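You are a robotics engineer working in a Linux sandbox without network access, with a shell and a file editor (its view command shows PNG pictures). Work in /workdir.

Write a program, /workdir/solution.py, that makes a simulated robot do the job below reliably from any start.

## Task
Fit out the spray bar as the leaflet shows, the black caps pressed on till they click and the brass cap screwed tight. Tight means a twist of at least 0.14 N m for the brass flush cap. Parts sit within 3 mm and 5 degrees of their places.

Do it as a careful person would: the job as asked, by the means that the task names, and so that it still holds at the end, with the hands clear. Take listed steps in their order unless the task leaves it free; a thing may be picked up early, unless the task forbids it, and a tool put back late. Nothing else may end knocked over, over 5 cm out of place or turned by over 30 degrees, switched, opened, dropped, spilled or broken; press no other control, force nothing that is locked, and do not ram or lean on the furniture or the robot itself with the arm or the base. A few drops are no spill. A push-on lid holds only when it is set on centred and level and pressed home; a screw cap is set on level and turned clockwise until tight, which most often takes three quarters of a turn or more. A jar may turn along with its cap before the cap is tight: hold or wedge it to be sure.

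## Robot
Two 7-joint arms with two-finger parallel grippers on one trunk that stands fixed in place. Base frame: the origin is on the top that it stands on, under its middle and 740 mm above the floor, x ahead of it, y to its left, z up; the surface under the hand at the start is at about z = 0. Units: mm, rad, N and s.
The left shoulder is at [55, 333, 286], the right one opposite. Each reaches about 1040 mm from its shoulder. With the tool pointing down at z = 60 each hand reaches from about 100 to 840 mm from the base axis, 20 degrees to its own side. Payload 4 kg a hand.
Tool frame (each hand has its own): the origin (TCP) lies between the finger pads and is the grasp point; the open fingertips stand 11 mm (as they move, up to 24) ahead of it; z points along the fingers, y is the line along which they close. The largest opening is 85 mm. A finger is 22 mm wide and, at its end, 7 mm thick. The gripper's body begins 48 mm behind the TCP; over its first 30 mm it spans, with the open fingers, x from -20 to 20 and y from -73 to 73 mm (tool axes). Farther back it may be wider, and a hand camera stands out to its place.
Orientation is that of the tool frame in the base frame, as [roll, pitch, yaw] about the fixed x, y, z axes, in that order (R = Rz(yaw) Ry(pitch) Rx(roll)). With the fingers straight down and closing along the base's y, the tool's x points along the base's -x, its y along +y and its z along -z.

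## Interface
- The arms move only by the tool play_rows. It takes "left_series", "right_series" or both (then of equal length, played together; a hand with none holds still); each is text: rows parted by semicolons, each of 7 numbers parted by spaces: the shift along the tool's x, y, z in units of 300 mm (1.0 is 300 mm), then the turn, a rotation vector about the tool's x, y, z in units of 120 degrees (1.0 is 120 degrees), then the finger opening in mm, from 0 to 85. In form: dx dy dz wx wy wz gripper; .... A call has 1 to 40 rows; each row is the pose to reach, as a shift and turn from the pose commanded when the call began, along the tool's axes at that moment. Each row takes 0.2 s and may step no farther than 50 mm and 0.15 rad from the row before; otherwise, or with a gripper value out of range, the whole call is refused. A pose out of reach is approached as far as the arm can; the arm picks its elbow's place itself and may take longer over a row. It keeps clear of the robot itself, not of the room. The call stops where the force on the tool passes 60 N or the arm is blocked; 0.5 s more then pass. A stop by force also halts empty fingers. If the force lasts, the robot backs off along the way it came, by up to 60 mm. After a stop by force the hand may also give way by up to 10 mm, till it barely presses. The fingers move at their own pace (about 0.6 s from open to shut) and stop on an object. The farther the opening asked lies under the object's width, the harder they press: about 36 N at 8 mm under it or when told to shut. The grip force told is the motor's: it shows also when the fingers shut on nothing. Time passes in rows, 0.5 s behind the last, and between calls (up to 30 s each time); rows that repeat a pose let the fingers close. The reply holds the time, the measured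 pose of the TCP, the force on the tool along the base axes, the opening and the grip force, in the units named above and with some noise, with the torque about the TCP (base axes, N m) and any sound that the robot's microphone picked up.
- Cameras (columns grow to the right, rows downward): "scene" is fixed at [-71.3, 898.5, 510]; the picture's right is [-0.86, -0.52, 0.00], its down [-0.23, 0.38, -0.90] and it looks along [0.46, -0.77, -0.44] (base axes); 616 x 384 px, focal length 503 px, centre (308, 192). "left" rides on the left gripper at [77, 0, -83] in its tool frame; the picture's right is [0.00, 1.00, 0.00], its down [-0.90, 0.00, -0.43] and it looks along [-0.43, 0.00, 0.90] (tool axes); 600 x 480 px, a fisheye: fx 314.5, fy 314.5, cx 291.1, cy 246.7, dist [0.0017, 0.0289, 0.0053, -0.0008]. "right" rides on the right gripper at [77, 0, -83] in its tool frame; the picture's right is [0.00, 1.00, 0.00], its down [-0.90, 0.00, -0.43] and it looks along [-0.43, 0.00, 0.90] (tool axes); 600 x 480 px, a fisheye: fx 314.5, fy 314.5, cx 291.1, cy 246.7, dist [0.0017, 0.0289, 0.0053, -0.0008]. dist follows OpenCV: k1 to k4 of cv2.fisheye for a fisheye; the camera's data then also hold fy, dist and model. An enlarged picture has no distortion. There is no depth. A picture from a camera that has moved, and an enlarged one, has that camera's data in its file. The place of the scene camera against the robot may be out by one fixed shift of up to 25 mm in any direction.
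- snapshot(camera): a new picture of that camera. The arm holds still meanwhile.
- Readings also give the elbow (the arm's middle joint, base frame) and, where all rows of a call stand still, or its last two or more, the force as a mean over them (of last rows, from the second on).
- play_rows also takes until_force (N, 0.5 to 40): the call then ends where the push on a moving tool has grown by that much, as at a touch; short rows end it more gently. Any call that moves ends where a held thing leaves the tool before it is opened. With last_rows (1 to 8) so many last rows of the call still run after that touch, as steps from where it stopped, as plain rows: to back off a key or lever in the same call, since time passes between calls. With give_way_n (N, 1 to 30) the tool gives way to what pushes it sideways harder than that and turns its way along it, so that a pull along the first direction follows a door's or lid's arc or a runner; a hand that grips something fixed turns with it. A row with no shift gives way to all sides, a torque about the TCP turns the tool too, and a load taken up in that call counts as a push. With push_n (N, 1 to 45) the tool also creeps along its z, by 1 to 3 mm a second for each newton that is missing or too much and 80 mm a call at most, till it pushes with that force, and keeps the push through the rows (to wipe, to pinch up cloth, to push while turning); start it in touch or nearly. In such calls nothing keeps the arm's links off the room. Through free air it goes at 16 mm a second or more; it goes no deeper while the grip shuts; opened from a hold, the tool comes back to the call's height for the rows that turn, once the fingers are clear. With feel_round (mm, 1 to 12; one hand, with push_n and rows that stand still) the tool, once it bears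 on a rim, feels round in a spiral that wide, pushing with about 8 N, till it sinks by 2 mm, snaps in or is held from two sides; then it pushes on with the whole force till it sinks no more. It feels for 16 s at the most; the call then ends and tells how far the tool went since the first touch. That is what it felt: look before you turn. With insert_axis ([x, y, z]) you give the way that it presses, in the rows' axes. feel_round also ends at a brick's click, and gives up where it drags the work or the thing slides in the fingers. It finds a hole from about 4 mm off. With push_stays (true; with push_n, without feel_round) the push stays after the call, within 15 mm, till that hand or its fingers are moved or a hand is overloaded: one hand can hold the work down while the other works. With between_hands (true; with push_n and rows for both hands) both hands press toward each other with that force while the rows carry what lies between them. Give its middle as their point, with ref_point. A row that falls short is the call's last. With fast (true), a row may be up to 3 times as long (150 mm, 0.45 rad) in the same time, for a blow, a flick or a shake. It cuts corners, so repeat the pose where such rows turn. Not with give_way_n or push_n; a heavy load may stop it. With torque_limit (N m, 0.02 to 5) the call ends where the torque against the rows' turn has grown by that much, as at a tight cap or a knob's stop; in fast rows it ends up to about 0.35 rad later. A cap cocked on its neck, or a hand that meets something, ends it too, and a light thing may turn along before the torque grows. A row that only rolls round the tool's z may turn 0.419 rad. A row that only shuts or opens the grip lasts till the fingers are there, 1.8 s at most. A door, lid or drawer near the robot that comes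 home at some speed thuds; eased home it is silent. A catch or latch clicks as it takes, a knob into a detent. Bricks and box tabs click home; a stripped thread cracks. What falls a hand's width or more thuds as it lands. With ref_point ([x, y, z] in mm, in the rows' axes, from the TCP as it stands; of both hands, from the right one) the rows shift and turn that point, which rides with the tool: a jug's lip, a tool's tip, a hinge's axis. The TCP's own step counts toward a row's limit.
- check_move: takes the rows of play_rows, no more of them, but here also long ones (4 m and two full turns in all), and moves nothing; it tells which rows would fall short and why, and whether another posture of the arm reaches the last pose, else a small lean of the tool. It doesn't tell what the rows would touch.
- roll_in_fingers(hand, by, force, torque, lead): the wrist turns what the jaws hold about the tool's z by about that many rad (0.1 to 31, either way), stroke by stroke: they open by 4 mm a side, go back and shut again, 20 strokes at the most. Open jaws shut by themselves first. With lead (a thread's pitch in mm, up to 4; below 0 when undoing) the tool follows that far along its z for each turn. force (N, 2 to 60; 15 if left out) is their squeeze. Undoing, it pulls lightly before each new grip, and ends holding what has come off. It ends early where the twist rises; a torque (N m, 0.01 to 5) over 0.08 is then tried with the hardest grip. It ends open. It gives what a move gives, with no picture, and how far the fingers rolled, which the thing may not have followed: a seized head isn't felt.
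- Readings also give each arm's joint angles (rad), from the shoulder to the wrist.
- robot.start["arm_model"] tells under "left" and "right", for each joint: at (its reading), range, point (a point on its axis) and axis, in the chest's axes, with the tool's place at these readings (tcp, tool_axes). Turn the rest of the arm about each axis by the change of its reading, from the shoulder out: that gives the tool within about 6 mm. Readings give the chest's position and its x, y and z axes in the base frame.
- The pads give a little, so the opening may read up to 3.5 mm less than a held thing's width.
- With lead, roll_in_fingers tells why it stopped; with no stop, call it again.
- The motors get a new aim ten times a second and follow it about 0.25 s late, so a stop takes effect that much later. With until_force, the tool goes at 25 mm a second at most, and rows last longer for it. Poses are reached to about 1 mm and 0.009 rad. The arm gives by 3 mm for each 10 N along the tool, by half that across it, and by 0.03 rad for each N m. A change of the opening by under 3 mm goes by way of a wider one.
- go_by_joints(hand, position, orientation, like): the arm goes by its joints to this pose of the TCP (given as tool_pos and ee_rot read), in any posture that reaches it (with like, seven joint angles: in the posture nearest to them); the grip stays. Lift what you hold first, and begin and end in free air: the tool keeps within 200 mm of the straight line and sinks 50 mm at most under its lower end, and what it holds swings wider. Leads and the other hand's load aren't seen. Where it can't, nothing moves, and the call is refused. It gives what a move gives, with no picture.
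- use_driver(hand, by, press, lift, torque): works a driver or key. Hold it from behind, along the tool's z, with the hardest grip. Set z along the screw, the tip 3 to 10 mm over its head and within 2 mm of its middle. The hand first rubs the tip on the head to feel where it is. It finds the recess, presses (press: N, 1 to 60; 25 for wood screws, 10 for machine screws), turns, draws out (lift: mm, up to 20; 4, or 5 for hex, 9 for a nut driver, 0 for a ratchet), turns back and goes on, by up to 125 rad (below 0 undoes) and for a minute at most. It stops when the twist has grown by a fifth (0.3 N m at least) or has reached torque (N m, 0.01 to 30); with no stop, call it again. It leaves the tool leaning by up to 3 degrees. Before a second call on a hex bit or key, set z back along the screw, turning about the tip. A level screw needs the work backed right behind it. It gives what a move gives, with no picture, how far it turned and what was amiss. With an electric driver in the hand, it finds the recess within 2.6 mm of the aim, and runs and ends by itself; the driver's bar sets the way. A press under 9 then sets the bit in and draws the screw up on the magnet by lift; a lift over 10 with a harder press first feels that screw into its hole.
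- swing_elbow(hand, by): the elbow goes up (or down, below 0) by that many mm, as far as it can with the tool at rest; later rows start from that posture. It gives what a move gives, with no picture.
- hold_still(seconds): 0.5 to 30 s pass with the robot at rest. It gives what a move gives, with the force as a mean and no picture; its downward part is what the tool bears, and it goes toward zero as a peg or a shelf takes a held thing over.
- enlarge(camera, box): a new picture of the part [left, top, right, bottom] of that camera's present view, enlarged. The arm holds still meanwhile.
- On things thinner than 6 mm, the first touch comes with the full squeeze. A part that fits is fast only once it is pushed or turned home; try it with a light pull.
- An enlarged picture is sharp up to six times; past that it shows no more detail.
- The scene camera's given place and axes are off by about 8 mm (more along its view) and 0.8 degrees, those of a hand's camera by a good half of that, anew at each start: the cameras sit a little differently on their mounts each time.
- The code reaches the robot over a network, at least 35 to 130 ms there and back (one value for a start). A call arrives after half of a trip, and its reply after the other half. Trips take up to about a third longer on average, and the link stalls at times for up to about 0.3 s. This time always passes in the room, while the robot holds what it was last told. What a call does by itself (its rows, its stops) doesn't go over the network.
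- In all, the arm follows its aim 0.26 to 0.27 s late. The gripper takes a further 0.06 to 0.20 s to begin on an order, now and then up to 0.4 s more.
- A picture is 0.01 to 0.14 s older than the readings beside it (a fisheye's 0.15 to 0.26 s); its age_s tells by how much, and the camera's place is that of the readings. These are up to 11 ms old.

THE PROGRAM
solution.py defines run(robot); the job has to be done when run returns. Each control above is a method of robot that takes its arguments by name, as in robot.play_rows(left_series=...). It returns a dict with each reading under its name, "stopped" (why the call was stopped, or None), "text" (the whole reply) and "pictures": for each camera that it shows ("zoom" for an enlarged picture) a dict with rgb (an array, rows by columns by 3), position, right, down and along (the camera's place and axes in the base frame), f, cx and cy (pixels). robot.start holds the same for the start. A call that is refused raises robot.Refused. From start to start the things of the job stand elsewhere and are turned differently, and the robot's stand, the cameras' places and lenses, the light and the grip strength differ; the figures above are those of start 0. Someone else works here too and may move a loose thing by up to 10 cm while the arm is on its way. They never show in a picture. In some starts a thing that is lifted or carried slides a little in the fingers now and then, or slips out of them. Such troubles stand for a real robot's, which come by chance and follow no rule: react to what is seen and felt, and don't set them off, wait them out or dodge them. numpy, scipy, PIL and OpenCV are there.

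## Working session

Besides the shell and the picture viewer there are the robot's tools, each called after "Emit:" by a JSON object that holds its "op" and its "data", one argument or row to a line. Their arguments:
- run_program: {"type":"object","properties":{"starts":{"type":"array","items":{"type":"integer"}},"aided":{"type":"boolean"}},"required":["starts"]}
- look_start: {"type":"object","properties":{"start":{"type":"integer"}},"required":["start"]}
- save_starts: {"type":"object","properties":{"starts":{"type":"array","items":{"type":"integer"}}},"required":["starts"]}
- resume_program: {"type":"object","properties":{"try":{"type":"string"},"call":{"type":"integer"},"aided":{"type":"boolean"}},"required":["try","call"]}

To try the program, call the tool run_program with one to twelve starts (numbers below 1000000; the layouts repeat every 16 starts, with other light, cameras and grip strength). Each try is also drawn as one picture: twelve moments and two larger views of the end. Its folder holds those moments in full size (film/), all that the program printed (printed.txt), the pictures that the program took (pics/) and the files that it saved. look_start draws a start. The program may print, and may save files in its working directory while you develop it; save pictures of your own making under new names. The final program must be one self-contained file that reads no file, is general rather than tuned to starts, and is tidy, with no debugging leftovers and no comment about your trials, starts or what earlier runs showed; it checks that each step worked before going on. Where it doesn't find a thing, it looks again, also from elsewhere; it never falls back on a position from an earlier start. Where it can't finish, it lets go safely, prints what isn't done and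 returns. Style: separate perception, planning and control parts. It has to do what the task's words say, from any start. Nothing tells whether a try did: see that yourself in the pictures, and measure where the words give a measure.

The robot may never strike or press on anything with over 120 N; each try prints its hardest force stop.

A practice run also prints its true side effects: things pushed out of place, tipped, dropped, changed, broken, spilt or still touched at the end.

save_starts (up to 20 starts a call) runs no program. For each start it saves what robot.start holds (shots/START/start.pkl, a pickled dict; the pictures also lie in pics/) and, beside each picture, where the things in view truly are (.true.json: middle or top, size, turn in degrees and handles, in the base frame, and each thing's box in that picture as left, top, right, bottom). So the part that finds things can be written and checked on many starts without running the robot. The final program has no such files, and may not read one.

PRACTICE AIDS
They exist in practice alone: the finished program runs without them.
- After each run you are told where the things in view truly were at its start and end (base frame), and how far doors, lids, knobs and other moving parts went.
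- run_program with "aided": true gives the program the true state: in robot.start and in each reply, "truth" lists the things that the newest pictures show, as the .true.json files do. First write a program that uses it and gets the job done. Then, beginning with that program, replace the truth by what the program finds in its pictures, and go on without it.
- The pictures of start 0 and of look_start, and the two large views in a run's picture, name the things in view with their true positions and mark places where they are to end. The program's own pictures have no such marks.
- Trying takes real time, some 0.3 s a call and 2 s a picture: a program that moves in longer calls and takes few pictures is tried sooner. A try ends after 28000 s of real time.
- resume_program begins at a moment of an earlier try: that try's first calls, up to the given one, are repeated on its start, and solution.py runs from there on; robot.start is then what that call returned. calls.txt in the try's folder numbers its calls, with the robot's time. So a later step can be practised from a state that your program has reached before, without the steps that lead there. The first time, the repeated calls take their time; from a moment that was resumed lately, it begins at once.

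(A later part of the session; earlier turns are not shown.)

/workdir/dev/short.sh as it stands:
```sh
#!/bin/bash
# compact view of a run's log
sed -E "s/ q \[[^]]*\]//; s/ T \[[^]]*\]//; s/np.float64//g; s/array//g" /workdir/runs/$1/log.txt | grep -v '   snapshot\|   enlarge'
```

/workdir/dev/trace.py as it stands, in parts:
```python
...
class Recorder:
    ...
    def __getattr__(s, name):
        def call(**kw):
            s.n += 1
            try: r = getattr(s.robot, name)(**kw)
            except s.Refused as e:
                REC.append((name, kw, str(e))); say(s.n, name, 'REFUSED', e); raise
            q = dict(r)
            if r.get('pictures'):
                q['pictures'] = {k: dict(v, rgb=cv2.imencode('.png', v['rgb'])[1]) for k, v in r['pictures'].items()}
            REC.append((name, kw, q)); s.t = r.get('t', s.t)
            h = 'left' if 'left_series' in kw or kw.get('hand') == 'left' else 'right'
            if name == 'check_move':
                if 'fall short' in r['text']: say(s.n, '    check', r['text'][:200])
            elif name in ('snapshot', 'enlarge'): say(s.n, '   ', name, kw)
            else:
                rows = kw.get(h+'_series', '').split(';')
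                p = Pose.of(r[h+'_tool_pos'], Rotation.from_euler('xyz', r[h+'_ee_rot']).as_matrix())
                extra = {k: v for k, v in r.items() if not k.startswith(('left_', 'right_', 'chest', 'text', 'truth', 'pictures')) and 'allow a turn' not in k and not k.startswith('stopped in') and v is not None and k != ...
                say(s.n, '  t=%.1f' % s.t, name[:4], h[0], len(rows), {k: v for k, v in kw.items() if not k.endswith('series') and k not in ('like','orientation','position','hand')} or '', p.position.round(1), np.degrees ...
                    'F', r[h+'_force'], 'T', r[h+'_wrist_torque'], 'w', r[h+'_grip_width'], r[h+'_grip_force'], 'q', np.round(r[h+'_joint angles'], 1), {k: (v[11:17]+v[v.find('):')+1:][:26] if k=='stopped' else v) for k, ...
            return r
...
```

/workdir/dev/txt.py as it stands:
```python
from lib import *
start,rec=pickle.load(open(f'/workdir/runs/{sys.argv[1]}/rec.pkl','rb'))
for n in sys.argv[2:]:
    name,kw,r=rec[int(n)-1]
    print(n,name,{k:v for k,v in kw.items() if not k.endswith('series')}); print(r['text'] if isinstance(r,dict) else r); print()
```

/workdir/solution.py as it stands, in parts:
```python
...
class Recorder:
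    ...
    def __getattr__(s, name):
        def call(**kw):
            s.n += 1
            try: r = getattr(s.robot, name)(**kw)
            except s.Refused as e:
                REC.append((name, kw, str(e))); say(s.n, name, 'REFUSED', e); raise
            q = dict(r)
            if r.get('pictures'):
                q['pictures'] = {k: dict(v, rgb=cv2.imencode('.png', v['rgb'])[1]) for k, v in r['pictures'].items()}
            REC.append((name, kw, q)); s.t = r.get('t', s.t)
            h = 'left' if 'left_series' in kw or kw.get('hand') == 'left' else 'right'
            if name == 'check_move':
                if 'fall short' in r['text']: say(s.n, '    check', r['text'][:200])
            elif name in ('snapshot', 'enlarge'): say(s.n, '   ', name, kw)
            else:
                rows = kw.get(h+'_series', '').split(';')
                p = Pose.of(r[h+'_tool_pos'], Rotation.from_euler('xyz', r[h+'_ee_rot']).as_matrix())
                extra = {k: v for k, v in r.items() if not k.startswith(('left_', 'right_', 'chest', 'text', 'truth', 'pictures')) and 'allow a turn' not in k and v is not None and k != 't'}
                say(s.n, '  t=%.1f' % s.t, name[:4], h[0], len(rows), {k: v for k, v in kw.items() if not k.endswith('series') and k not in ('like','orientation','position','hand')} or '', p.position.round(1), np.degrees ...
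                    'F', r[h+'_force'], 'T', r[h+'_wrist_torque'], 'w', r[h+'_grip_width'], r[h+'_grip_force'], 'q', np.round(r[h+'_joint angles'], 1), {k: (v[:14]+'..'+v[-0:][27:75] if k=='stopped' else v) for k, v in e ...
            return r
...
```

```bash
cd /workdir; sed -i -E "s/and 'allow a turn' not in k/and 'allow a turn' not in k and not k.startswith('stopped in')/" dev/trace.py; sed -i -E "s/v\[:14\]\+'\.\.'\+v\[-0:\]\[27:75\]/v[11:17]+v[v.find('):')+1:][:26]/" dev/trace.py; dev/short.sh 011_start8 | grep -E "^(29[3-9]|36[0-7]|38[5-9]|39[0-2]) " | cut -c1-230; echo; dev/short.sh 011_start6 | grep -E "LETGO|fit_on_port|!!|survey|STATE|heard|locate|plan" | sed -E 's/Fit\(part=//; s/(quality=....)[0-9]*/\1/; s/\[-?0\. +-?0\. +1\. *\]//; s/Grasp\(hand=.[a-z]*., //' | cut -c1-220 | sed -n '1,3p;28,90p'
```

```text
294   t=375.5 play r 5 {'until_force': 5} [316.8 104.8 109.5] [-90.    0.2   0.2] F [-0.7, 1.0, 0.1] w 30.3 25.8 
295   t=376.4 play r 1 {'until_force': 5} [315.8 104.  108.5] [-89.5   0.7  -0.4] F [-0.3, -0.9, 0.7] w 30.3 25.6 
296   t=377.3 play r 1 {'until_force': 5} [315.  104.9 107.5] [-90.    0.2   0.2] F [0.5, 0.5, 0.1] w 30.3 25.5 
297   t=380.0 play r 10 {'until_force': 9} [315.6 104.7  84.4] [-89.9   0.7  -0.4] F [-1.2, 0.0, 2.4] w 30.3 25.4 
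298   t=381.4 play r 4 {'until_force': 22} [315.1 104.8  82.8] [-89.9   0.8  -0.2] F [-3.6, -2.7, 13.5] w 30.3 26.3 {'heard': 'snap'}
299   t=383.5 play r 1  [315.1 104.8  82.7] [-89.9   0.8  -0.3] F [0.3, -0.1, 0.7] w 39.3 0.0 
360   t=464.6 play l 14  [314.5 198.  134. ] [89.9 10.  -0. ] F [0.4, 0.5, 0.7] w 30.4 26.1 
362   t=466.6 play l 5 {'until_force': 5} [314.4 196.9 109. ] [89.9  9.9 -0. ] F [-0.8, 0.7, -0.5] w 30.4 25.6 
363   t=467.5 play l 1 {'until_force': 5} [315.9 196.9 110.4] [90.   9.9 -0.1] F [0.6, 0.9, 0.1] w 30.4 25.8 
364   t=468.4 play l 1 {'until_force': 5} [314.5 197.9 109.1] [90.  10.  -0.1] F [-0.1, 0.4, 0.0] w 30.4 26.1 
365   t=471.0 play l 10 {'until_force': 9} [315.7 196.4  93.7] [89.9 10.  -0. ] F [-0.3, -0.6, 0.3] w 30.4 26.1 {'stopped': 'stopped in row..): the force on the tool changed by as much as w', 'stopped in row 9 (left hand)': "the f
366   t=473.5 play l 2 {'push_n': 9, 'feel_round': 3, 'insert_axis': [-0.1741, 0.0006, 0.9847]} [314.9 196.4  85. ] [90.   9.9 -0.1] F [-0.3, 0.2, 0.8] w 30.4 25.6 {'stopped': 'stopped in row..): it sank and bears again, or is hel
367   t=474.6 play l 1  [314.9 196.4  85. ] [90.   9.9 -0.1] F [0.1, -0.2, -0.5] w 38.9 0.0 
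385   t=514.2 play r 9  [313.7 144.6 137.4] [ 90.1 -19.9  -0.3] F [0.2, -0.8, -0.4] w 30.2 26.1 
387   t=516.3 play r 6 {'until_force': 5} [316.1 145.5 111.1] [ 89.9 -19.9   0.3] F [-0.1, 0.5, -0.1] w 30.2 25.7 
388   t=517.2 play r 1 {'until_force': 5} [315.  143.8 111.5] [ 90.1 -19.9  -0.3] F [0.3, 0.5, -0.2] w 30.2 25.6 
389   t=518.0 play r 1 {'until_force': 5} [314.1 144.5 111.9] [ 89.9 -20.4   0.3] F [-0.5, 0.2, 0.4] w 30.2 25.6 
390   t=520.7 play r 10 {'until_force': 9} [315.6 144.4  95.8] [ 90.1 -20.   -0.3] F [-0.3, 1.3, -0.1] w 30.2 25.8 {'stopped': 'stopped in row..nd): the force on the tool changed by as much as', 'stopped in row 10 (right hand)': "
391   t=528.3 play r 2 {'push_n': 9, 'feel_round': 3, 'insert_axis': [0.342, 0.0043, 0.9397]} [314.8 143.   86.4] [ 90.3 -20.4  -0.3] F [-1.2, 0.3, -0.8] w 30.2 25.7 {'stopped': 'stopped in row..d): it sank and bears again, or is 
392   t=529.6 play r 1  [315.2 143.1  86.9] [ 90.3 -20.4  -0.3] F [0.5, 0.2, -0.3] w 39.0 0.1 

< survey ([[-52.0, 675.0], [744.0, 675.0], [-52.0, -621.0], [744.0, -621.0]], [('black cap', 113, 197), ('black cap', 263, -176), ('black cap', 275, 10), ('black cap', 433, 140), ('black cap', 501, 472), ('blue tip', 302
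STATE 0 after call 56
      locate strainer[353.3 110.8   6. ][ 0. -0.  1.], quality=0.99) 0.3s
      fit_on_port strainer[314.4   6.8  44.1][-0.01 -0.    1.  ], quality=0.81) 0.1s
      fit_on_port strainer[314.4 -39.2  44. ][-0.02 -0.    1.  ], quality=0.87) 0.1s
      fit_on_port strainer[314.3 144.7  42.5][0.02 0.   1.  ], quality=0.80) 0.1s
      fit_on_port strainer[314.3  98.7  42.7][ 0.   -0.01  1.  ], quality=0.84) 0.1s
      fit_on_port strainer[314.4  52.7  44.6][ 0.01 -0.    1.  ], quality=0.92) 0.1s
STATE 1 after call 163
      locate blue tip[403.1 -15.    0. ], quality=0.96) 0.1s
< plan ('left', pose=[403.1 -15.   35.3][90.  0.  0.], held=blue tip[ 0.   0.  35.3][ 0.  0. -1.], width=12.7, opening=26.7), Placing(pose=[314.4   6.8 102.3][450.   0.   0.], port=3)) 0.2s
      locate blue tip[403.  -15.3  -0. ], quality=0.89) 0.2s
  LETGO left blue tip 3 foot-port [ 1.1  0.  66.4] F [-1.3  0.2  4.8] yaw 90 lean 0
      fit_on_port blue tip[314.6   6.8  66.2][0.02 0.   1.  ], quality=0.92) 0.1s
      locate red tip[ 481.1 -123.7   11.9][ 0.92  0.3  -0.26], quality=0.97) 0.1s
< plan ('left', pose=[ 495.3 -119.    26. ][18.  0.  0.], held=red tip[15.   0.  14.1][-0.97  0.    0.26], width=19.5, opening=33.5), Placing(pose=[421.3 -27.7  26. ][60.  0.  0.], port=None)) 0.7s
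      locate red tip[ 481.2 -123.5   11.9][ 0.92  0.31 -0.26], quality=0.91) 0.2s
  LETGO left red tip 4 foot-port [101.4  -1.9  11.8] F [-0.4  0.  -0.6] yaw 60 lean 0
      locate red tip[415.9 -41.3  11.9][ 0.48  0.84 -0.26], quality=0.99) 0.1s
< plan ('left', pose=[425.4 -24.6  27.7][60. 40.  0.], held=red tip[ 4.5  0.  24.4][-0.91  0.   -0.42], width=19.5, opening=33.5), Placing(pose=[314.2 164.9  81.5][270. -65.   0.], port=0)) 0.1s
      locate red tip[416.  -41.4  11.9][ 0.48  0.84 -0.26], quality=0.98) 0.2s
  LETGO left red tip 0 foot-port [ 0.   1.4 69.3] F [11.9 -0.3  7.9] yaw -92 lean -67
!! Trying again: the left hand did not get there: out of reach
      locate red tip[108.2 -97.    0. ], quality=0.96) 0.1s
< plan ('left', pose=[108.2 -97.   35.3][-131.    0.    0.], held=red tip[ 0.   0.  35.3][ 0.  0. -1.], width=12.7, opening=26.7), Placing(pose=[314.5 -39.2 102.3][270.   0.   0.], port=4)) 0.3s
      locate red tip[108.  -96.9  -0. ], quality=0.94) 0.2s
  LETGO left red tip 4 foot-port [ 0.5 -0.7 66.9] F [-0.9  1.1  4.5] yaw -90 lean 0
      fit_on_port red tip[314.5 -39.3  67.2][ 0. -0.  1.], quality=0.89) 0.1s
      locate yellow tip[ 340.4 -144.     0. ], quality=0.94) 0.2s
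< plan ('right', pose=[ 340.4 -144.    35.3][-90.   0.   0.], held=yellow tip[ 0.   0.  35.3][ 0.  0. -1.], width=12.7, opening=26.7), Placing(pose=[315.2  53.4 102.3][270.   0.   0.], port=2)) 0.2s
      locate yellow tip[ 340.2 -144.    -0. ], quality=0.96) 0.2s
  LETGO right yellow tip 2 foot-port [ 0.5  1.1 66.1] F [ 0.4 -0.1  2.5] yaw -90 lean 0
      fit_on_port yellow tip[315.3  53.5  64.9][ 0.01 -0.01  1.  ], quality=0.94) 0.1s
      locate blue tip[ 301.4 -302.3   -0. ], quality=0.96) 0.1s
< plan ('right', pose=[ 303.2 -299.2   36.5][240. -10.   0.], held=blue tip[ 2.9  0.  36.5][-0.17  0.   -0.98], width=12.7, opening=26.7), Placing(pose=[315.2 103.  103.5][270. -10.   0.], port=1)) 0.2s
      locate blue tip[ 301.5 -302.1   -0. ], quality=0.95) 0.3s
  LETGO right blue tip 1 foot-port [-0.1 -0.3 65.9] F [1.3 0.3 1.8] yaw -90 lean -10
      fit_on_port blue tip[315.2  99.4  67.2], quality=0.93) 0.1s
< survey ([[-57.0, 675.0], [743.0, 678.0], [-52.0, -621.0], [748.0, -618.0]], [('black cap', 113, 200), ('black cap', 262, -177), ('black cap', 276, 7), ('black cap', 434, 139), ('black cap', 501, 472), ('brass cap', 420
< survey ([[-57.0, 673.0], [739.0, 679.0], [-47.0, -623.0], [749.0, -617.0]], [('black cap', 113, 200), ('black cap', 262, -177), ('black cap', 276, 7), ('black cap', 434, 139), ('black cap', 500, 471), ('brass cap', 420
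< survey ([[-55.0, 678.0], [741.0, 681.0], [-50.0, -618.0], [746.0, -615.0]], [('black cap', 113, 200), ('black cap', 262, -177), ('black cap', 272, 9), ('black cap', 434, 139), ('black cap', 502, 475), ('brass cap', 420
< survey ([[-60.0, 672.0], [740.0, 678.0], [-50.0, -624.0], [750.0, -618.0]], [('black cap', 113, 200), ('black cap', 262, -177), ('black cap', 277, 11), ('black cap', 434, 139), ('black cap', 502, 475), ('brass cap', 42
< survey ([[-53.0, 676.0], [743.0, 676.0], [-53.0, -616.0], [743.0, -616.0]], [('black cap', 113, 200), ('black cap', 262, -177), ('black cap', 277, 11), ('black cap', 434, 139), ('black cap', 500, 471), ('brass cap', 42
< survey ([[-61.0, 669.0], [739.0, 676.0], [-51.0, -623.0], [749.0, -616.0]], [('black cap', 113, 200), ('black cap', 262, -177), ('black cap', 274, 10), ('black cap', 434, 139), ('black cap', 501, 472), ('brass cap', 42
< survey ([[-54.0, 676.0], [742.0, 679.0], [-49.0, -620.0], [747.0, -617.0]], [('black cap', 113, 200), ('black cap', 262, -177), ('black cap', 276, 7), ('black cap', 434, 139), ('black cap', 501, 472), ('brass cap', 420
< survey ([[-54.0, 674.0], [742.0, 674.0], [-54.0, -618.0], [742.0, -618.0]], [('black cap', 113, 200), ('black cap', 262, -177), ('black cap', 276, 7), ('black cap', 434, 139), ('black cap', 500, 472), ('brass cap', 420
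< survey ([[-53.0, 676.0], [743.0, 676.0], [-53.0, -620.0], [743.0, -620.0]], [('black cap', 113, 200), ('black cap', 262, -177), ('black cap', 272, 8), ('black cap', 434, 139), ('black cap', 501, 473), ('brass cap', 420
< survey ([[-58.0, 676.0], [742.0, 679.0], [-53.0, -620.0], [747.0, -617.0]], [('black cap', 113, 200), ('black cap', 262, -177), ('black cap', 276, 11), ('black cap', 434, 139), ('black cap', 501, 473), ('brass cap', 42
< survey ([[-56.0, 676.0], [740.0, 679.0], [-51.0, -620.0], [745.0, -617.0]], [('black cap', 113, 200), ('black cap', 262, -177), ('black cap', 276, 11), ('black cap', 434, 139), ('black cap', 500, 472), ('brass cap', 42
< survey ([[-59.0, 676.0], [741.0, 679.0], [-54.0, -620.0], [746.0, -617.0]], [('black cap', 113, 200), ('black cap', 262, -177), ('black cap', 274, 10), ('black cap', 434, 139), ('black cap', 501, 472), ('brass cap', 42
< survey ([[-54.0, 675.0], [742.0, 678.0], [-49.0, -621.0], [747.0, -618.0]], [('black cap', 113, 200), ('black cap', 262, -177), ('black cap', 276, 7), ('black cap', 434, 139), ('black cap', 501, 472), ('brass cap', 420
< survey ([[-56.0, 676.0], [740.0, 679.0], [-51.0, -620.0], [745.0, -617.0]], [('black cap', 113, 200), ('black cap', 262, -177), ('black cap', 276, 7), ('black cap', 434, 139), ('black cap', 500, 472), ('brass cap', 420
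< survey ([[-55.0, 675.0], [741.0, 678.0], [-50.0, -621.0], [746.0, -618.0]], [('black cap', 113, 200), ('black cap', 262, -177), ('black cap', 272, 8), ('black cap', 434, 139), ('black cap', 501, 472), ('brass cap', 420
< survey ([[-60.0, 672.0], [740.0, 678.0], [-50.0, -624.0], [750.0, -617.0]], [('black cap', 113, 200), ('black cap', 262, -177), ('black cap', 277, 11), ('black cap', 434, 139), ('black cap', 501, 472), ('brass cap', 42
!! Stopping: too many attempts failed.
!! Not done: red tip on port 1, black cap on port 1, black cap on port 2, black cap on port 3, black cap on port 4, black cap on port 5, brass cap on port 6, tightening the brass cap.
```

```bash
cd /workdir && sed -E "s/ T \[[^]]*\]//; s/np.float64//g; s/array//g" runs/011_start6/log.txt | grep -v '   snapshot\|   enlarge' | grep -B22 -A8 "Trying again: the left" | cut -c1-250; cd dev; python3 txt.py 011_start8 366 391 | grep -v "^left_\|^right_\|^chest"
```

```text
202   t=244.9 play l 4  [458.4  31.  146.2] [60.1  0.   0.4] F [-0.6, -0.2, -0.2] w 49.4 0.1 q [ 0.1  0.8 -0.9  1.5  0.6  1.1  0.9] 
      locate Fit(part=red tip[415.9 -41.3  11.9][ 0.48  0.84 -0.26], quality=0.9928873181343079) 0.1s
< plan ('left', Grasp(hand='left', pose=[425.4 -24.6  27.7][60. 40.  0.], held=red tip[ 4.5  0.  24.4][-0.91  0.   -0.42], width=19.5, opening=33.5), Placing(pose=[314.2 164.9  81.5][270. -65.   0.], port=0)) 0.1s
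206   t=248.6 play l 7  [426.5 -24.3  62. ] [60.  39.8 -0.1] F [-0.7, 0.2, -1.0] w 33.6 0.0 q [-0.2  1.2 -1.1  1.6  0.5  0.8  1.3] 
      locate Fit(part=red tip[416.  -41.4  11.9][ 0.48  0.84 -0.26], quality=0.9859580397605896) 0.2s
208   t=251.2 play l 8 {'until_force': 5} [425.7 -25.8  28.6] [60.4 40.3 -0.2] F [0.5, 1.0, -1.1] w 33.6 0.1 q [-0.2  1.3 -1.1  1.7  0.5  0.7  1.3] 
209   t=252.3 play l 1  [425.7 -25.8  28.6] [60.4 40.3 -0.2] F [-0.2, -0.2, -0.4] w 19.2 40.1 q [-0.2  1.3 -1.1  1.7  0.5  0.7  1.3] 
      fit_held_part q 0.95 shift [-1.12 -0.15  0.48] tilt [-0.01 -0.    0.02] 0.1s
      gauge_held_part excess 1.4 0.1s
211   t=253.8 play l 3  [425.1 -27.2  73.3] [60.4 40.3 -0.2] F [0.3, 0.8, -0.5] w 19.2 41.4 q [-0.2  1.2 -1.1  1.7  0.5  0.8  1.3] 
213   t=259.9 play l 26  [343.8 117.9 121.2] [-142.2  -38.4   -0.4] F [-0.2, -0.2, -0.1] w 19.2 40.6 q [ 0.1  0.7 -0.2  1.8 -0.4  1.1 -0.6] 
214   t=262.8 play l 11  [313.8 165.2  96. ] [-90.5 -64.4   0.6] F [-0.1, -0.1, -0.3] w 19.2 40.6 q [-0.7  1.  -0.3  2.4 -1.2  0.8  0.1] 
      fit_held_part q 0.95 shift [-0.94 -0.18  0.85] tilt [-0.01 -0.    0.02] 0.1s
> seat (red tip[ 2.7 -0.  24.2][-0.9  -0.   -0.43], Placing(pose=[314.2 165.5  79.9][270. -65.   0.], port=0), ([314.27, 144.76,  63.4 ]), ([-0.62,  0.15,  0.62]))
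216   t=264.4 play l 2 {'until_force': 5} [314.6 165.3  93.1] [-90.4 -64.9   0.4] F [0.8, 0.3, -1.1] w 19.2 40.8 q [-0.7  1.  -0.3  2.4 -1.2  0.8  0.1] {'stopped': 'stopped in row..): the force on the tool changed by as much as w', 'stopped in row 2 
217   t=266.4 play l 7 {'until_force': 9} [314.8 166.1  83.8] [-89.5 -64.4  -0.5] F [1.1, 0.0, 0.6] w 19.2 40.5 q [-0.6  1.  -0.3  2.4 -1.2  0.8  0.1] {'stopped': 'stopped in row..): the force on the tool changed by as much as w', 'stopped in row 7 (
218   t=283.7 play l 2 {'push_n': 9, 'feel_round': 3, 'insert_axis': [0.9018, 0.0037, 0.4321]} [316.2 166.3  82.8] [-91.7 -65.5  -2. ] F [1.4, 1.5, 7.4] w 19.2 40.9 q [-0.6  1.  -0.3  2.3 -1.1  0.9  0. ] {'the left tool went since the first touch': [
219   t=285.0 play l 3 {'until_force': 9} [315.9 166.   82.9] [-91.2 -65.4  -1.8] F [-2.3, 2.4, 1.7] w 19.2 41.0 q [-0.6  1.  -0.3  2.3 -1.1  0.9  0. ] {'stopped': 'stopped in row..): the force on the tool changed by as much as w', 'stopped in row 3 
220   t=302.3 play l 2 {'push_n': 9, 'feel_round': 3, 'insert_axis': [0.9095, 0.0127, 0.4156]} [315.3 167.3  80.6] [-91.8 -67.1   0.7] F [11.9, -0.3, 7.9] w 19.2 40.9 q [-0.6  1.  -0.3  2.3 -1.1  0.9  0.1] {'the left tool went since the first touch':
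  LETGO left red tip 0 foot-port [ 0.   1.4 69.3] F [11.9 -0.3  7.9] yaw -92 lean -67
221   t=304.2 play l 1  [315.4 167.3  80.7] [-91.8 -67.1   0.7] F [-0.7, -0.6, 0.4] w 28.2 0.0 q [-0.6  1.  -0.3  2.3 -1.1  0.9  0.1] 
222   t=305.7 play l 4  [308.9 165.2 127.2] [-91.  -66.8  -0.6] F [0.1, -0.1, -0.2] w 28.2 0.0 q [-0.6  0.9 -0.3  2.4 -1.1  0.9 -0. ] 
!! Trying again: the left hand did not get there: out of reach
223   t=306.7 play l 1  [308.9 165.3 127.1] [-91.  -66.9  -0.6] F [-0.6, 0.1, 0.6] w 34.1 0.0 q [-0.6  0.9 -0.3  2.4 -1.1  0.9 -0. ] 
224   t=307.6 play l 1  [309.4 166.  149.7] [-91.1 -66.7  -0.5] F [-0.1, 0.1, -0.5] w 34.1 0.0 q [-0.6  0.8 -0.3  2.4 -1.1  1.  -0.1] 
225   t=309.0 play l 4  [308.7 167.6 229.8] [-91.  -66.7  -0.5] F [-0.5, -0.6, -1.4] w 34.1 0.1 q [-0.7  0.5 -0.3  2.4 -1.   1.2 -0.3] 
> examine (red tip[111.  -95.6   0. ][0. 0. 1.], 'left')
228   t=313.3 play l 12  [  64.4 -149.1  152.1] [-131.1    0.     0.3] F [-0.5, 0.4, 0.6] w 50.5 0.0 q [ 1.6  0.6 -0.   1.6  0.   1.  -2.4] 
      locate Fit(part=red tip[108.2 -97.    0. ][-0. -0.  1.], quality=0.9665653109550476) 0.1s
< plan ('left', Grasp(hand='left', pose=[108.2 -97.   35.3][-131.    0.    0.], held=red tip[ 0.   0.  35.3][ 0.  0. -1.], width=12.7, opening=26.7), Placing(pose=[314.5 -39.2 102.3][270.   0.   0.], port=4)) 0.3s
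232   t=316.6 play l 4  [108.6 -94.8  70.7] [-131.1   -0.2   -0.3] F [0.2, -0.4, 0.3] w 26.4 0.1 q [ 1.4  0.6 -0.   1.9 -0.   0.6 -2.3] 
366 play_rows {'push_n': 9, 'feel_round': 3, 'insert_axis': [-0.1741, 0.0006, 0.9847]}
t: 473.5
left joints allow a turn about the tool's z of: [3.142, -5.585]
the left tool went since the first touch: [-0.5, -0.1, -0.9]
heard: snap
stopped in row 2 (left hand): it sank and bears again, or is held from two sides; the commanded pose is now the measured one

391 play_rows {'push_n': 9, 'feel_round': 3, 'insert_axis': [0.342, 0.0043, 0.9397]}
t: 528.3
right joints allow a turn about the tool's z of: [1.396, -6.283]
the right tool went since the first touch: [-0.5, -1.3, -1.8]
heard: snap
stopped in row 2 (right hand): it sank and bears again, or is held from two sides; the commanded pose is now the measured one
```

```bash
cd /workdir; ls; wc -l src/*.py; cat src/1_geometry.py
```

```text
dev
pics
runs
shots
solution.py
src
start0
view
   262 src/1_geometry.py
   845 src/2_perception.py
   490 src/3_planning.py
   611 src/4_control.py
  2208 total
"""Fits out the spray bar: strainers, nozzle tips, black quick caps and the brass flush cap.

The file has four parts: the geometry of the things, perception, planning and control.
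Lengths are in mm and angles in rad, in the base frame unless a name says otherwise.
"""
import heapq
from collections import namedtuple
from functools import cached_property, lru_cache
from itertools import islice

import cv2
import numpy as np
from scipy.ndimage import binary_fill_holes
from scipy.optimize import least_squares
from scipy.spatial import ConvexHull
from scipy.spatial.transform import Rotation

# ======================================================================================
# Geometry: the parts, the bar, the things around it and the hand
# ======================================================================================

UP = np.array([0.0, 0.0, 1.0])
SIDE = {"left": 1.0, "right": -1.0}


def unit(v):
    return v / (np.linalg.norm(v, axis=-1, keepdims=True) + 1e-12)


def wrap(angle):
    return (angle + np.pi) % (2 * np.pi) - np.pi


def turn(vector):
    return Rotation.from_rotvec(vector).as_matrix()


def about_z(angle):
    c, s = np.cos(angle), np.sin(angle)
    return np.array([[c, -s, 0], [s, c, 0], [0, 0, 1]])


def level(angle):
    """The horizontal unit vector with this bearing."""
    return np.array([np.cos(angle), np.sin(angle), 0.0])


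def frame_along(axis):
    """A rotation whose z column is the axis."""
    x = unit(np.cross([0, 1, 0] if abs(axis[1]) < 0.9 else [1, 0, 0], axis))
    return np.column_stack([x, np.cross(axis, x), axis])


def lathe(profile, count=36):
    """Points on the circles (radius, height) about the z axis."""
    a = np.arange(count) * 2 * np.pi / count
    return np.vstack([np.c_[r * np.cos(a), r * np.sin(a), np.full(count, h)] for r, h in profile])


def corners(xs, ys, zs):
    return np.array([[x, y, z] for x in xs for y in ys for z in zs], float)


class Solid:
    """A convex body, grown by a margin. Its distance is never more than the true one."""

    def __init__(self, vertices, margin=0.0):
        self.vertices = np.asarray(vertices, float)
        self.planes = np.unique(ConvexHull(self.vertices).equations.round(6), axis=0) - [0, 0, 0, margin]
        self.low, self.high = self.vertices.min(0) - margin, self.vertices.max(0) + margin

    def distance(self, points):
        return (points @ self.planes[:, :3].T + self.planes[:, 3]).max(1)


class Shape:
    """A turned part, with heights counted from the end that points down when it is fitted.

    pieces: convex profiles of (radius, height); the first `plain` ones lack the part's colour.
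    bores: (radius, from, to). rims: circles that show as edges. bands: (radius, from, to) where
    the fingers should hold it; by spare_bands it can be turned over but not fitted.
    lying: the slope of its axis and the height of its middle when it lies on its side.
    """

    def __init__(self, pieces, bores, rims, bands, lying, plain=0, spare_bands=()):
        self.pieces = [lathe(p) for p in pieces]
        self.coloured = self.pieces[plain:]
        self.profile = np.array([point for p in pieces for point in p], float)
        self.radius, self.length = self.profile.max(0)
        self.bores, self.rims, self.lying = bores, rims, lying
        self.bands, self.spare_bands = bands, list(spare_bands)

    def contains(self, points):
        r, h = np.hypot(points[..., 0], points[..., 1]), points[..., 2]
        inside = r < np.interp(h, self.profile[:, 1], self.profile[:, 0], left=0, right=0) - 0.2
        for radius, low, high in self.bores:
            inside &= ~((r < radius + 0.2) & (h >= low) & (h <= high))
        return inside


STRAINER = Shape(
    pieces=[[(5.0, 0), (6.1, 1.8), (6.1, 19.3)], [(9.6, 19.3), (9.75, 28.4), (9.4, 28.9)]], plain=1,
    bores=[(5.0, 10, 29), (6.0, 28.2, 29)], rims=[(9.6, 19.3), (9.6, 28.8), (6, 28.9), (5, 27.9), (5, 0)],
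    bands=[(9.75, 20, 29)], spare_bands=[(6.1, 2, 17)], lying=(0.19, 8.9))
TIP = Shape(
    pieces=[[(3.7, 0), (4.7, 1.2), (4.7, 6.2)], [(9.6, 6.2), (9.75, 9.3)], [(6.35, 9.3), (6.35, 22), (5, 25.5)]],
    bores=[(1.75, 20, 26)], rims=[(9.6, 6.2), (9.75, 9.3), (5, 25.5), (1.75, 25.5), (3.7, 0)],
    bands=[(6.35, 11, 22), (9.75, 6.2, 9.3)], lying=(-0.26, 8.6))
QUICK_CAP = Shape(
    pieces=[[(14.3, 0), (15, 4), (15, 21), (13.5, 26)]],
    bores=[(10.8, 0, 23), (7, 23, 26)], rims=[(13.5, 26), (7, 26), (14.3, 0), (10.8, 0)],
    bands=[(15, 7, 22)], lying=(0.0, 15.0))
FLUSH_CAP = Shape(
    pieces=[[(13, 0), (13.3, 2), (13.3, 19.5), (12.4, 21)]],
    bores=[(8, 0, 17), (9, 0, 1)], rims=[(12.4, 21), (13, 0), (9, 0), (8, 1)],
    bands=[(13.3, 5, 19.5)], lying=(0.0, 13.3))

SHAPES = {"strainer": STRAINER, "red tip": TIP, "blue tip": TIP, "yellow tip": TIP,
          "black cap": QUICK_CAP, "brass cap": FLUSH_CAP}

# The leaflet's steps: which part goes on which port, counted from the inlet.
STEPS = [
    {port: "strainer" for port in range(5)},
    dict(enumerate(["red tip", "blue tip", "yellow tip", "blue tip", "red tip"])),
    {port: "black cap" for port in range(5)},
    {5: "brass cap"},
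]
FLUSH_PORT = 5
TIGHT_TWIST = 0.14

# Heights of a part's foot over the table: where it clears what it goes on to, where the close fit
# begins, where it can no longer fall off, when it has been set on, and when pressed or screwed home.
Seat = namedtuple("Seat", "clear entry caught rest home")
SEATS = {STRAINER: Seat(63.4, 63.4, 49.0, 44.3, 44.3), TIP: Seat(73.3, 73.3, 70.2, 67.0, 67.0),
         QUICK_CAP: Seat(92.6, 76.4, 57.8, 55.3, 54.0), FLUSH_CAP: Seat(66.0, 66.0, 61.5, 59.0, 54.0)}


class Part:
    """One part, given by the middle of its foot and the axis from there to its top."""

    def __init__(self, kind, foot, axis=UP):
        self.kind, self.shape = kind, SHAPES[kind]
        self.foot, self.axis = np.array(foot, float), unit(np.array(axis, float))

    @property
    def middle(self):
        return self.foot + self.axis * self.shape.length / 2

    def place(self, local):
        return local @ frame_along(self.axis).T + self.foot

    def moved(self, rotation, shift):
        return Part(self.kind, rotation @ self.foot + shift, rotation @ self.axis)

    def lowest(self):
        return self.place(np.vstack(self.shape.pieces))[:, 2].min()

    @cached_property
    def solid(self):
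        r = self.shape.radius
        return Solid(self.place(lathe([(r, 0), (r, self.shape.length)], 12)), 0.5)


def resting_poses(kind, spot, bearings):
    """The ways in which a part can rest on the table with its middle over the spot."""
    shape = SHAPES[kind]
    slope, height = shape.lying
    ways = [(UP, shape.length / 2), (-UP, shape.length / 2)]
    ways += [(level(a) * np.cos(slope) + UP * np.sin(slope), height) for a in bearings]
    return [Part(kind, np.r_[spot[:2], z] - axis * shape.length / 2, axis) for axis, z in ways]


class Bar:
    """The spray bar, given by its middle and the bearing from its inlet to its flush port."""

    PITCH, PORT_TOP = 46.0, 63.4
    PORT_RIMS = [(10.5, -0.5), (10.0, 0), (7.5, 0), (6.5, -1)]

    def __init__(self, x, y, bearing):
        self.origin, self.bearing = np.array([x, y, 0.0]), bearing

    def place(self, local):
        return local @ about_z(self.bearing).T + self.origin

    def port(self, index, z=PORT_TOP):
        return self.place(np.array([(index - 2.5) * self.PITCH, 0, z]))

    def seated(self, kind, index):
        return Part(kind, self.port(index, SEATS[SHAPES[kind]].home))

    @cached_property
    def body(self):
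        return Solid(self.place(corners((-138, 138), (-17, 17), (0, 48))))

    @cached_property
    def tube(self):
        return Solid(self.place(corners((-138, 138), (-17, 17), (16, 48))))

    @cached_property
    def inlet(self):
        return Solid(self.place(corners((-166, -138), (-11, 11), (20, 44))))

    @cached_property
    def feet(self):
        return [Solid(self.place(corners((x - 16, x + 16), (-41, 41), (0, 6)))) for x in (-80, 80)]

    @cached_property
    def ports(self):
        return [Solid(lathe([(14, 48), (14, 53), (10.5, 64)], 12) + self.port(k, 0)) for k in range(6)]


RACK_LENGTH, RACK_WIDTH, RACK_HEIGHTS = 248.0, 40.0, (14.0, 24.0)
LEAFLET_WIDTH, LEAFLET_DEPTH = 420.0, 195.0


def rack_solid(x, y, bearing):
    box = corners((-RACK_LENGTH / 2, RACK_LENGTH / 2), (-RACK_WIDTH / 2, RACK_WIDTH / 2), (0, max(RACK_HEIGHTS)))
    return Solid(box @ about_z(bearing).T + [x, y, 0], 2.0)


def leaflet_solid(x, y, bearing):
    """The leaflet on its stand, from the middle of its front edge; it leans away along its own y."""
    section = [(-2, 0), (125, 268), (150, 268), (LEAFLET_DEPTH, 0)]
    wedge = np.array([[s * LEAFLET_WIDTH / 2, d, z] for s in (-1, 1) for d, z in section])
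    return Solid(wedge @ about_z(bearing).T + [x, y, 0], 6.0)


def wall_solid(x, y, bearing):
    """The wall behind the table, from a point of the table's far edge."""
    return Solid(corners((-1500, 1500), (5, 400), (0, 1200)) @ about_z(bearing).T + [x, y, 0])


SHOULDERS = {hand: np.array([60.0, 330.0 * side, 286.0]) for hand, side in SIDE.items()}
ROBOT_SOLIDS = [Solid(lathe([(48, 0), (48, 130)], 12))] + [
    Solid(lathe([(radius, low), (radius, high)], 12) + shoulder * [1, 1, 0])
    for shoulder in SHOULDERS.values() for radius, low, high in ((48, 0, 200), (62, 200, 350))]

# The hand camera's place and axes (right, down, along) in the tool frame, as drawn.
CAMERA_PLACE = np.array([77.0, 0.0, -82.7])
CAMERA_AXES = np.array([[0, 1, 0], [-0.9028, 0, -0.43], [-0.43, 0, 0.9028]]).T
PAD_HALF_WIDTH, PAD_LENGTH = 11.0, 37.0


def fingertip(opening):
    """How far the fingertips stand ahead of the TCP; they swing on links of 57 mm."""
    return np.sqrt(57.0 ** 2 - (opening / 2 - 5.3) ** 2) - 32.7


def finger_blocks(opening):
    """Pads, finger backs and links of both fingers as sets of eight corners in the tool frame."""
    y, z = opening / 2, fingertip(opening)
    one = [corners((-11, 11), (y, y + 7.5), (z - PAD_LENGTH - 3, z)),
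           np.vstack([corners((-8, 8), (y + 7, y + 14), (z - 6,)), corners((-8, 8), (y + 7, y + 17.5), (z - 14,))]),
           corners((-9, 9), (y + 7, y + 18), (z - 40, z - 14)),
           np.vstack([corners((-19, 19), (y - 1, y + 26), (z - 38,)), corners((-19, 19), (y - 4, y + 42), (z - 56,))]),
           np.vstack([corners((-20, 20), (y - 4, y + 42), (z - 56,)), corners((-20, 20), (5, 72), (-70,))])]
    return one + [block * [1, -1, 1] for block in one]


PALM = corners((-20, 20), (-70, 70), (-100, -48))
HAND_BLOCKS = [PALM, corners((-38, 38), (-42, 42), (-150, -75)), corners((40, 100), (-22, 22), (-135, -72)),
               corners((-62, 78), (-44, 44), (-230, -120)), corners((-46, 46), (-46, 46), (-355, -230))]
```

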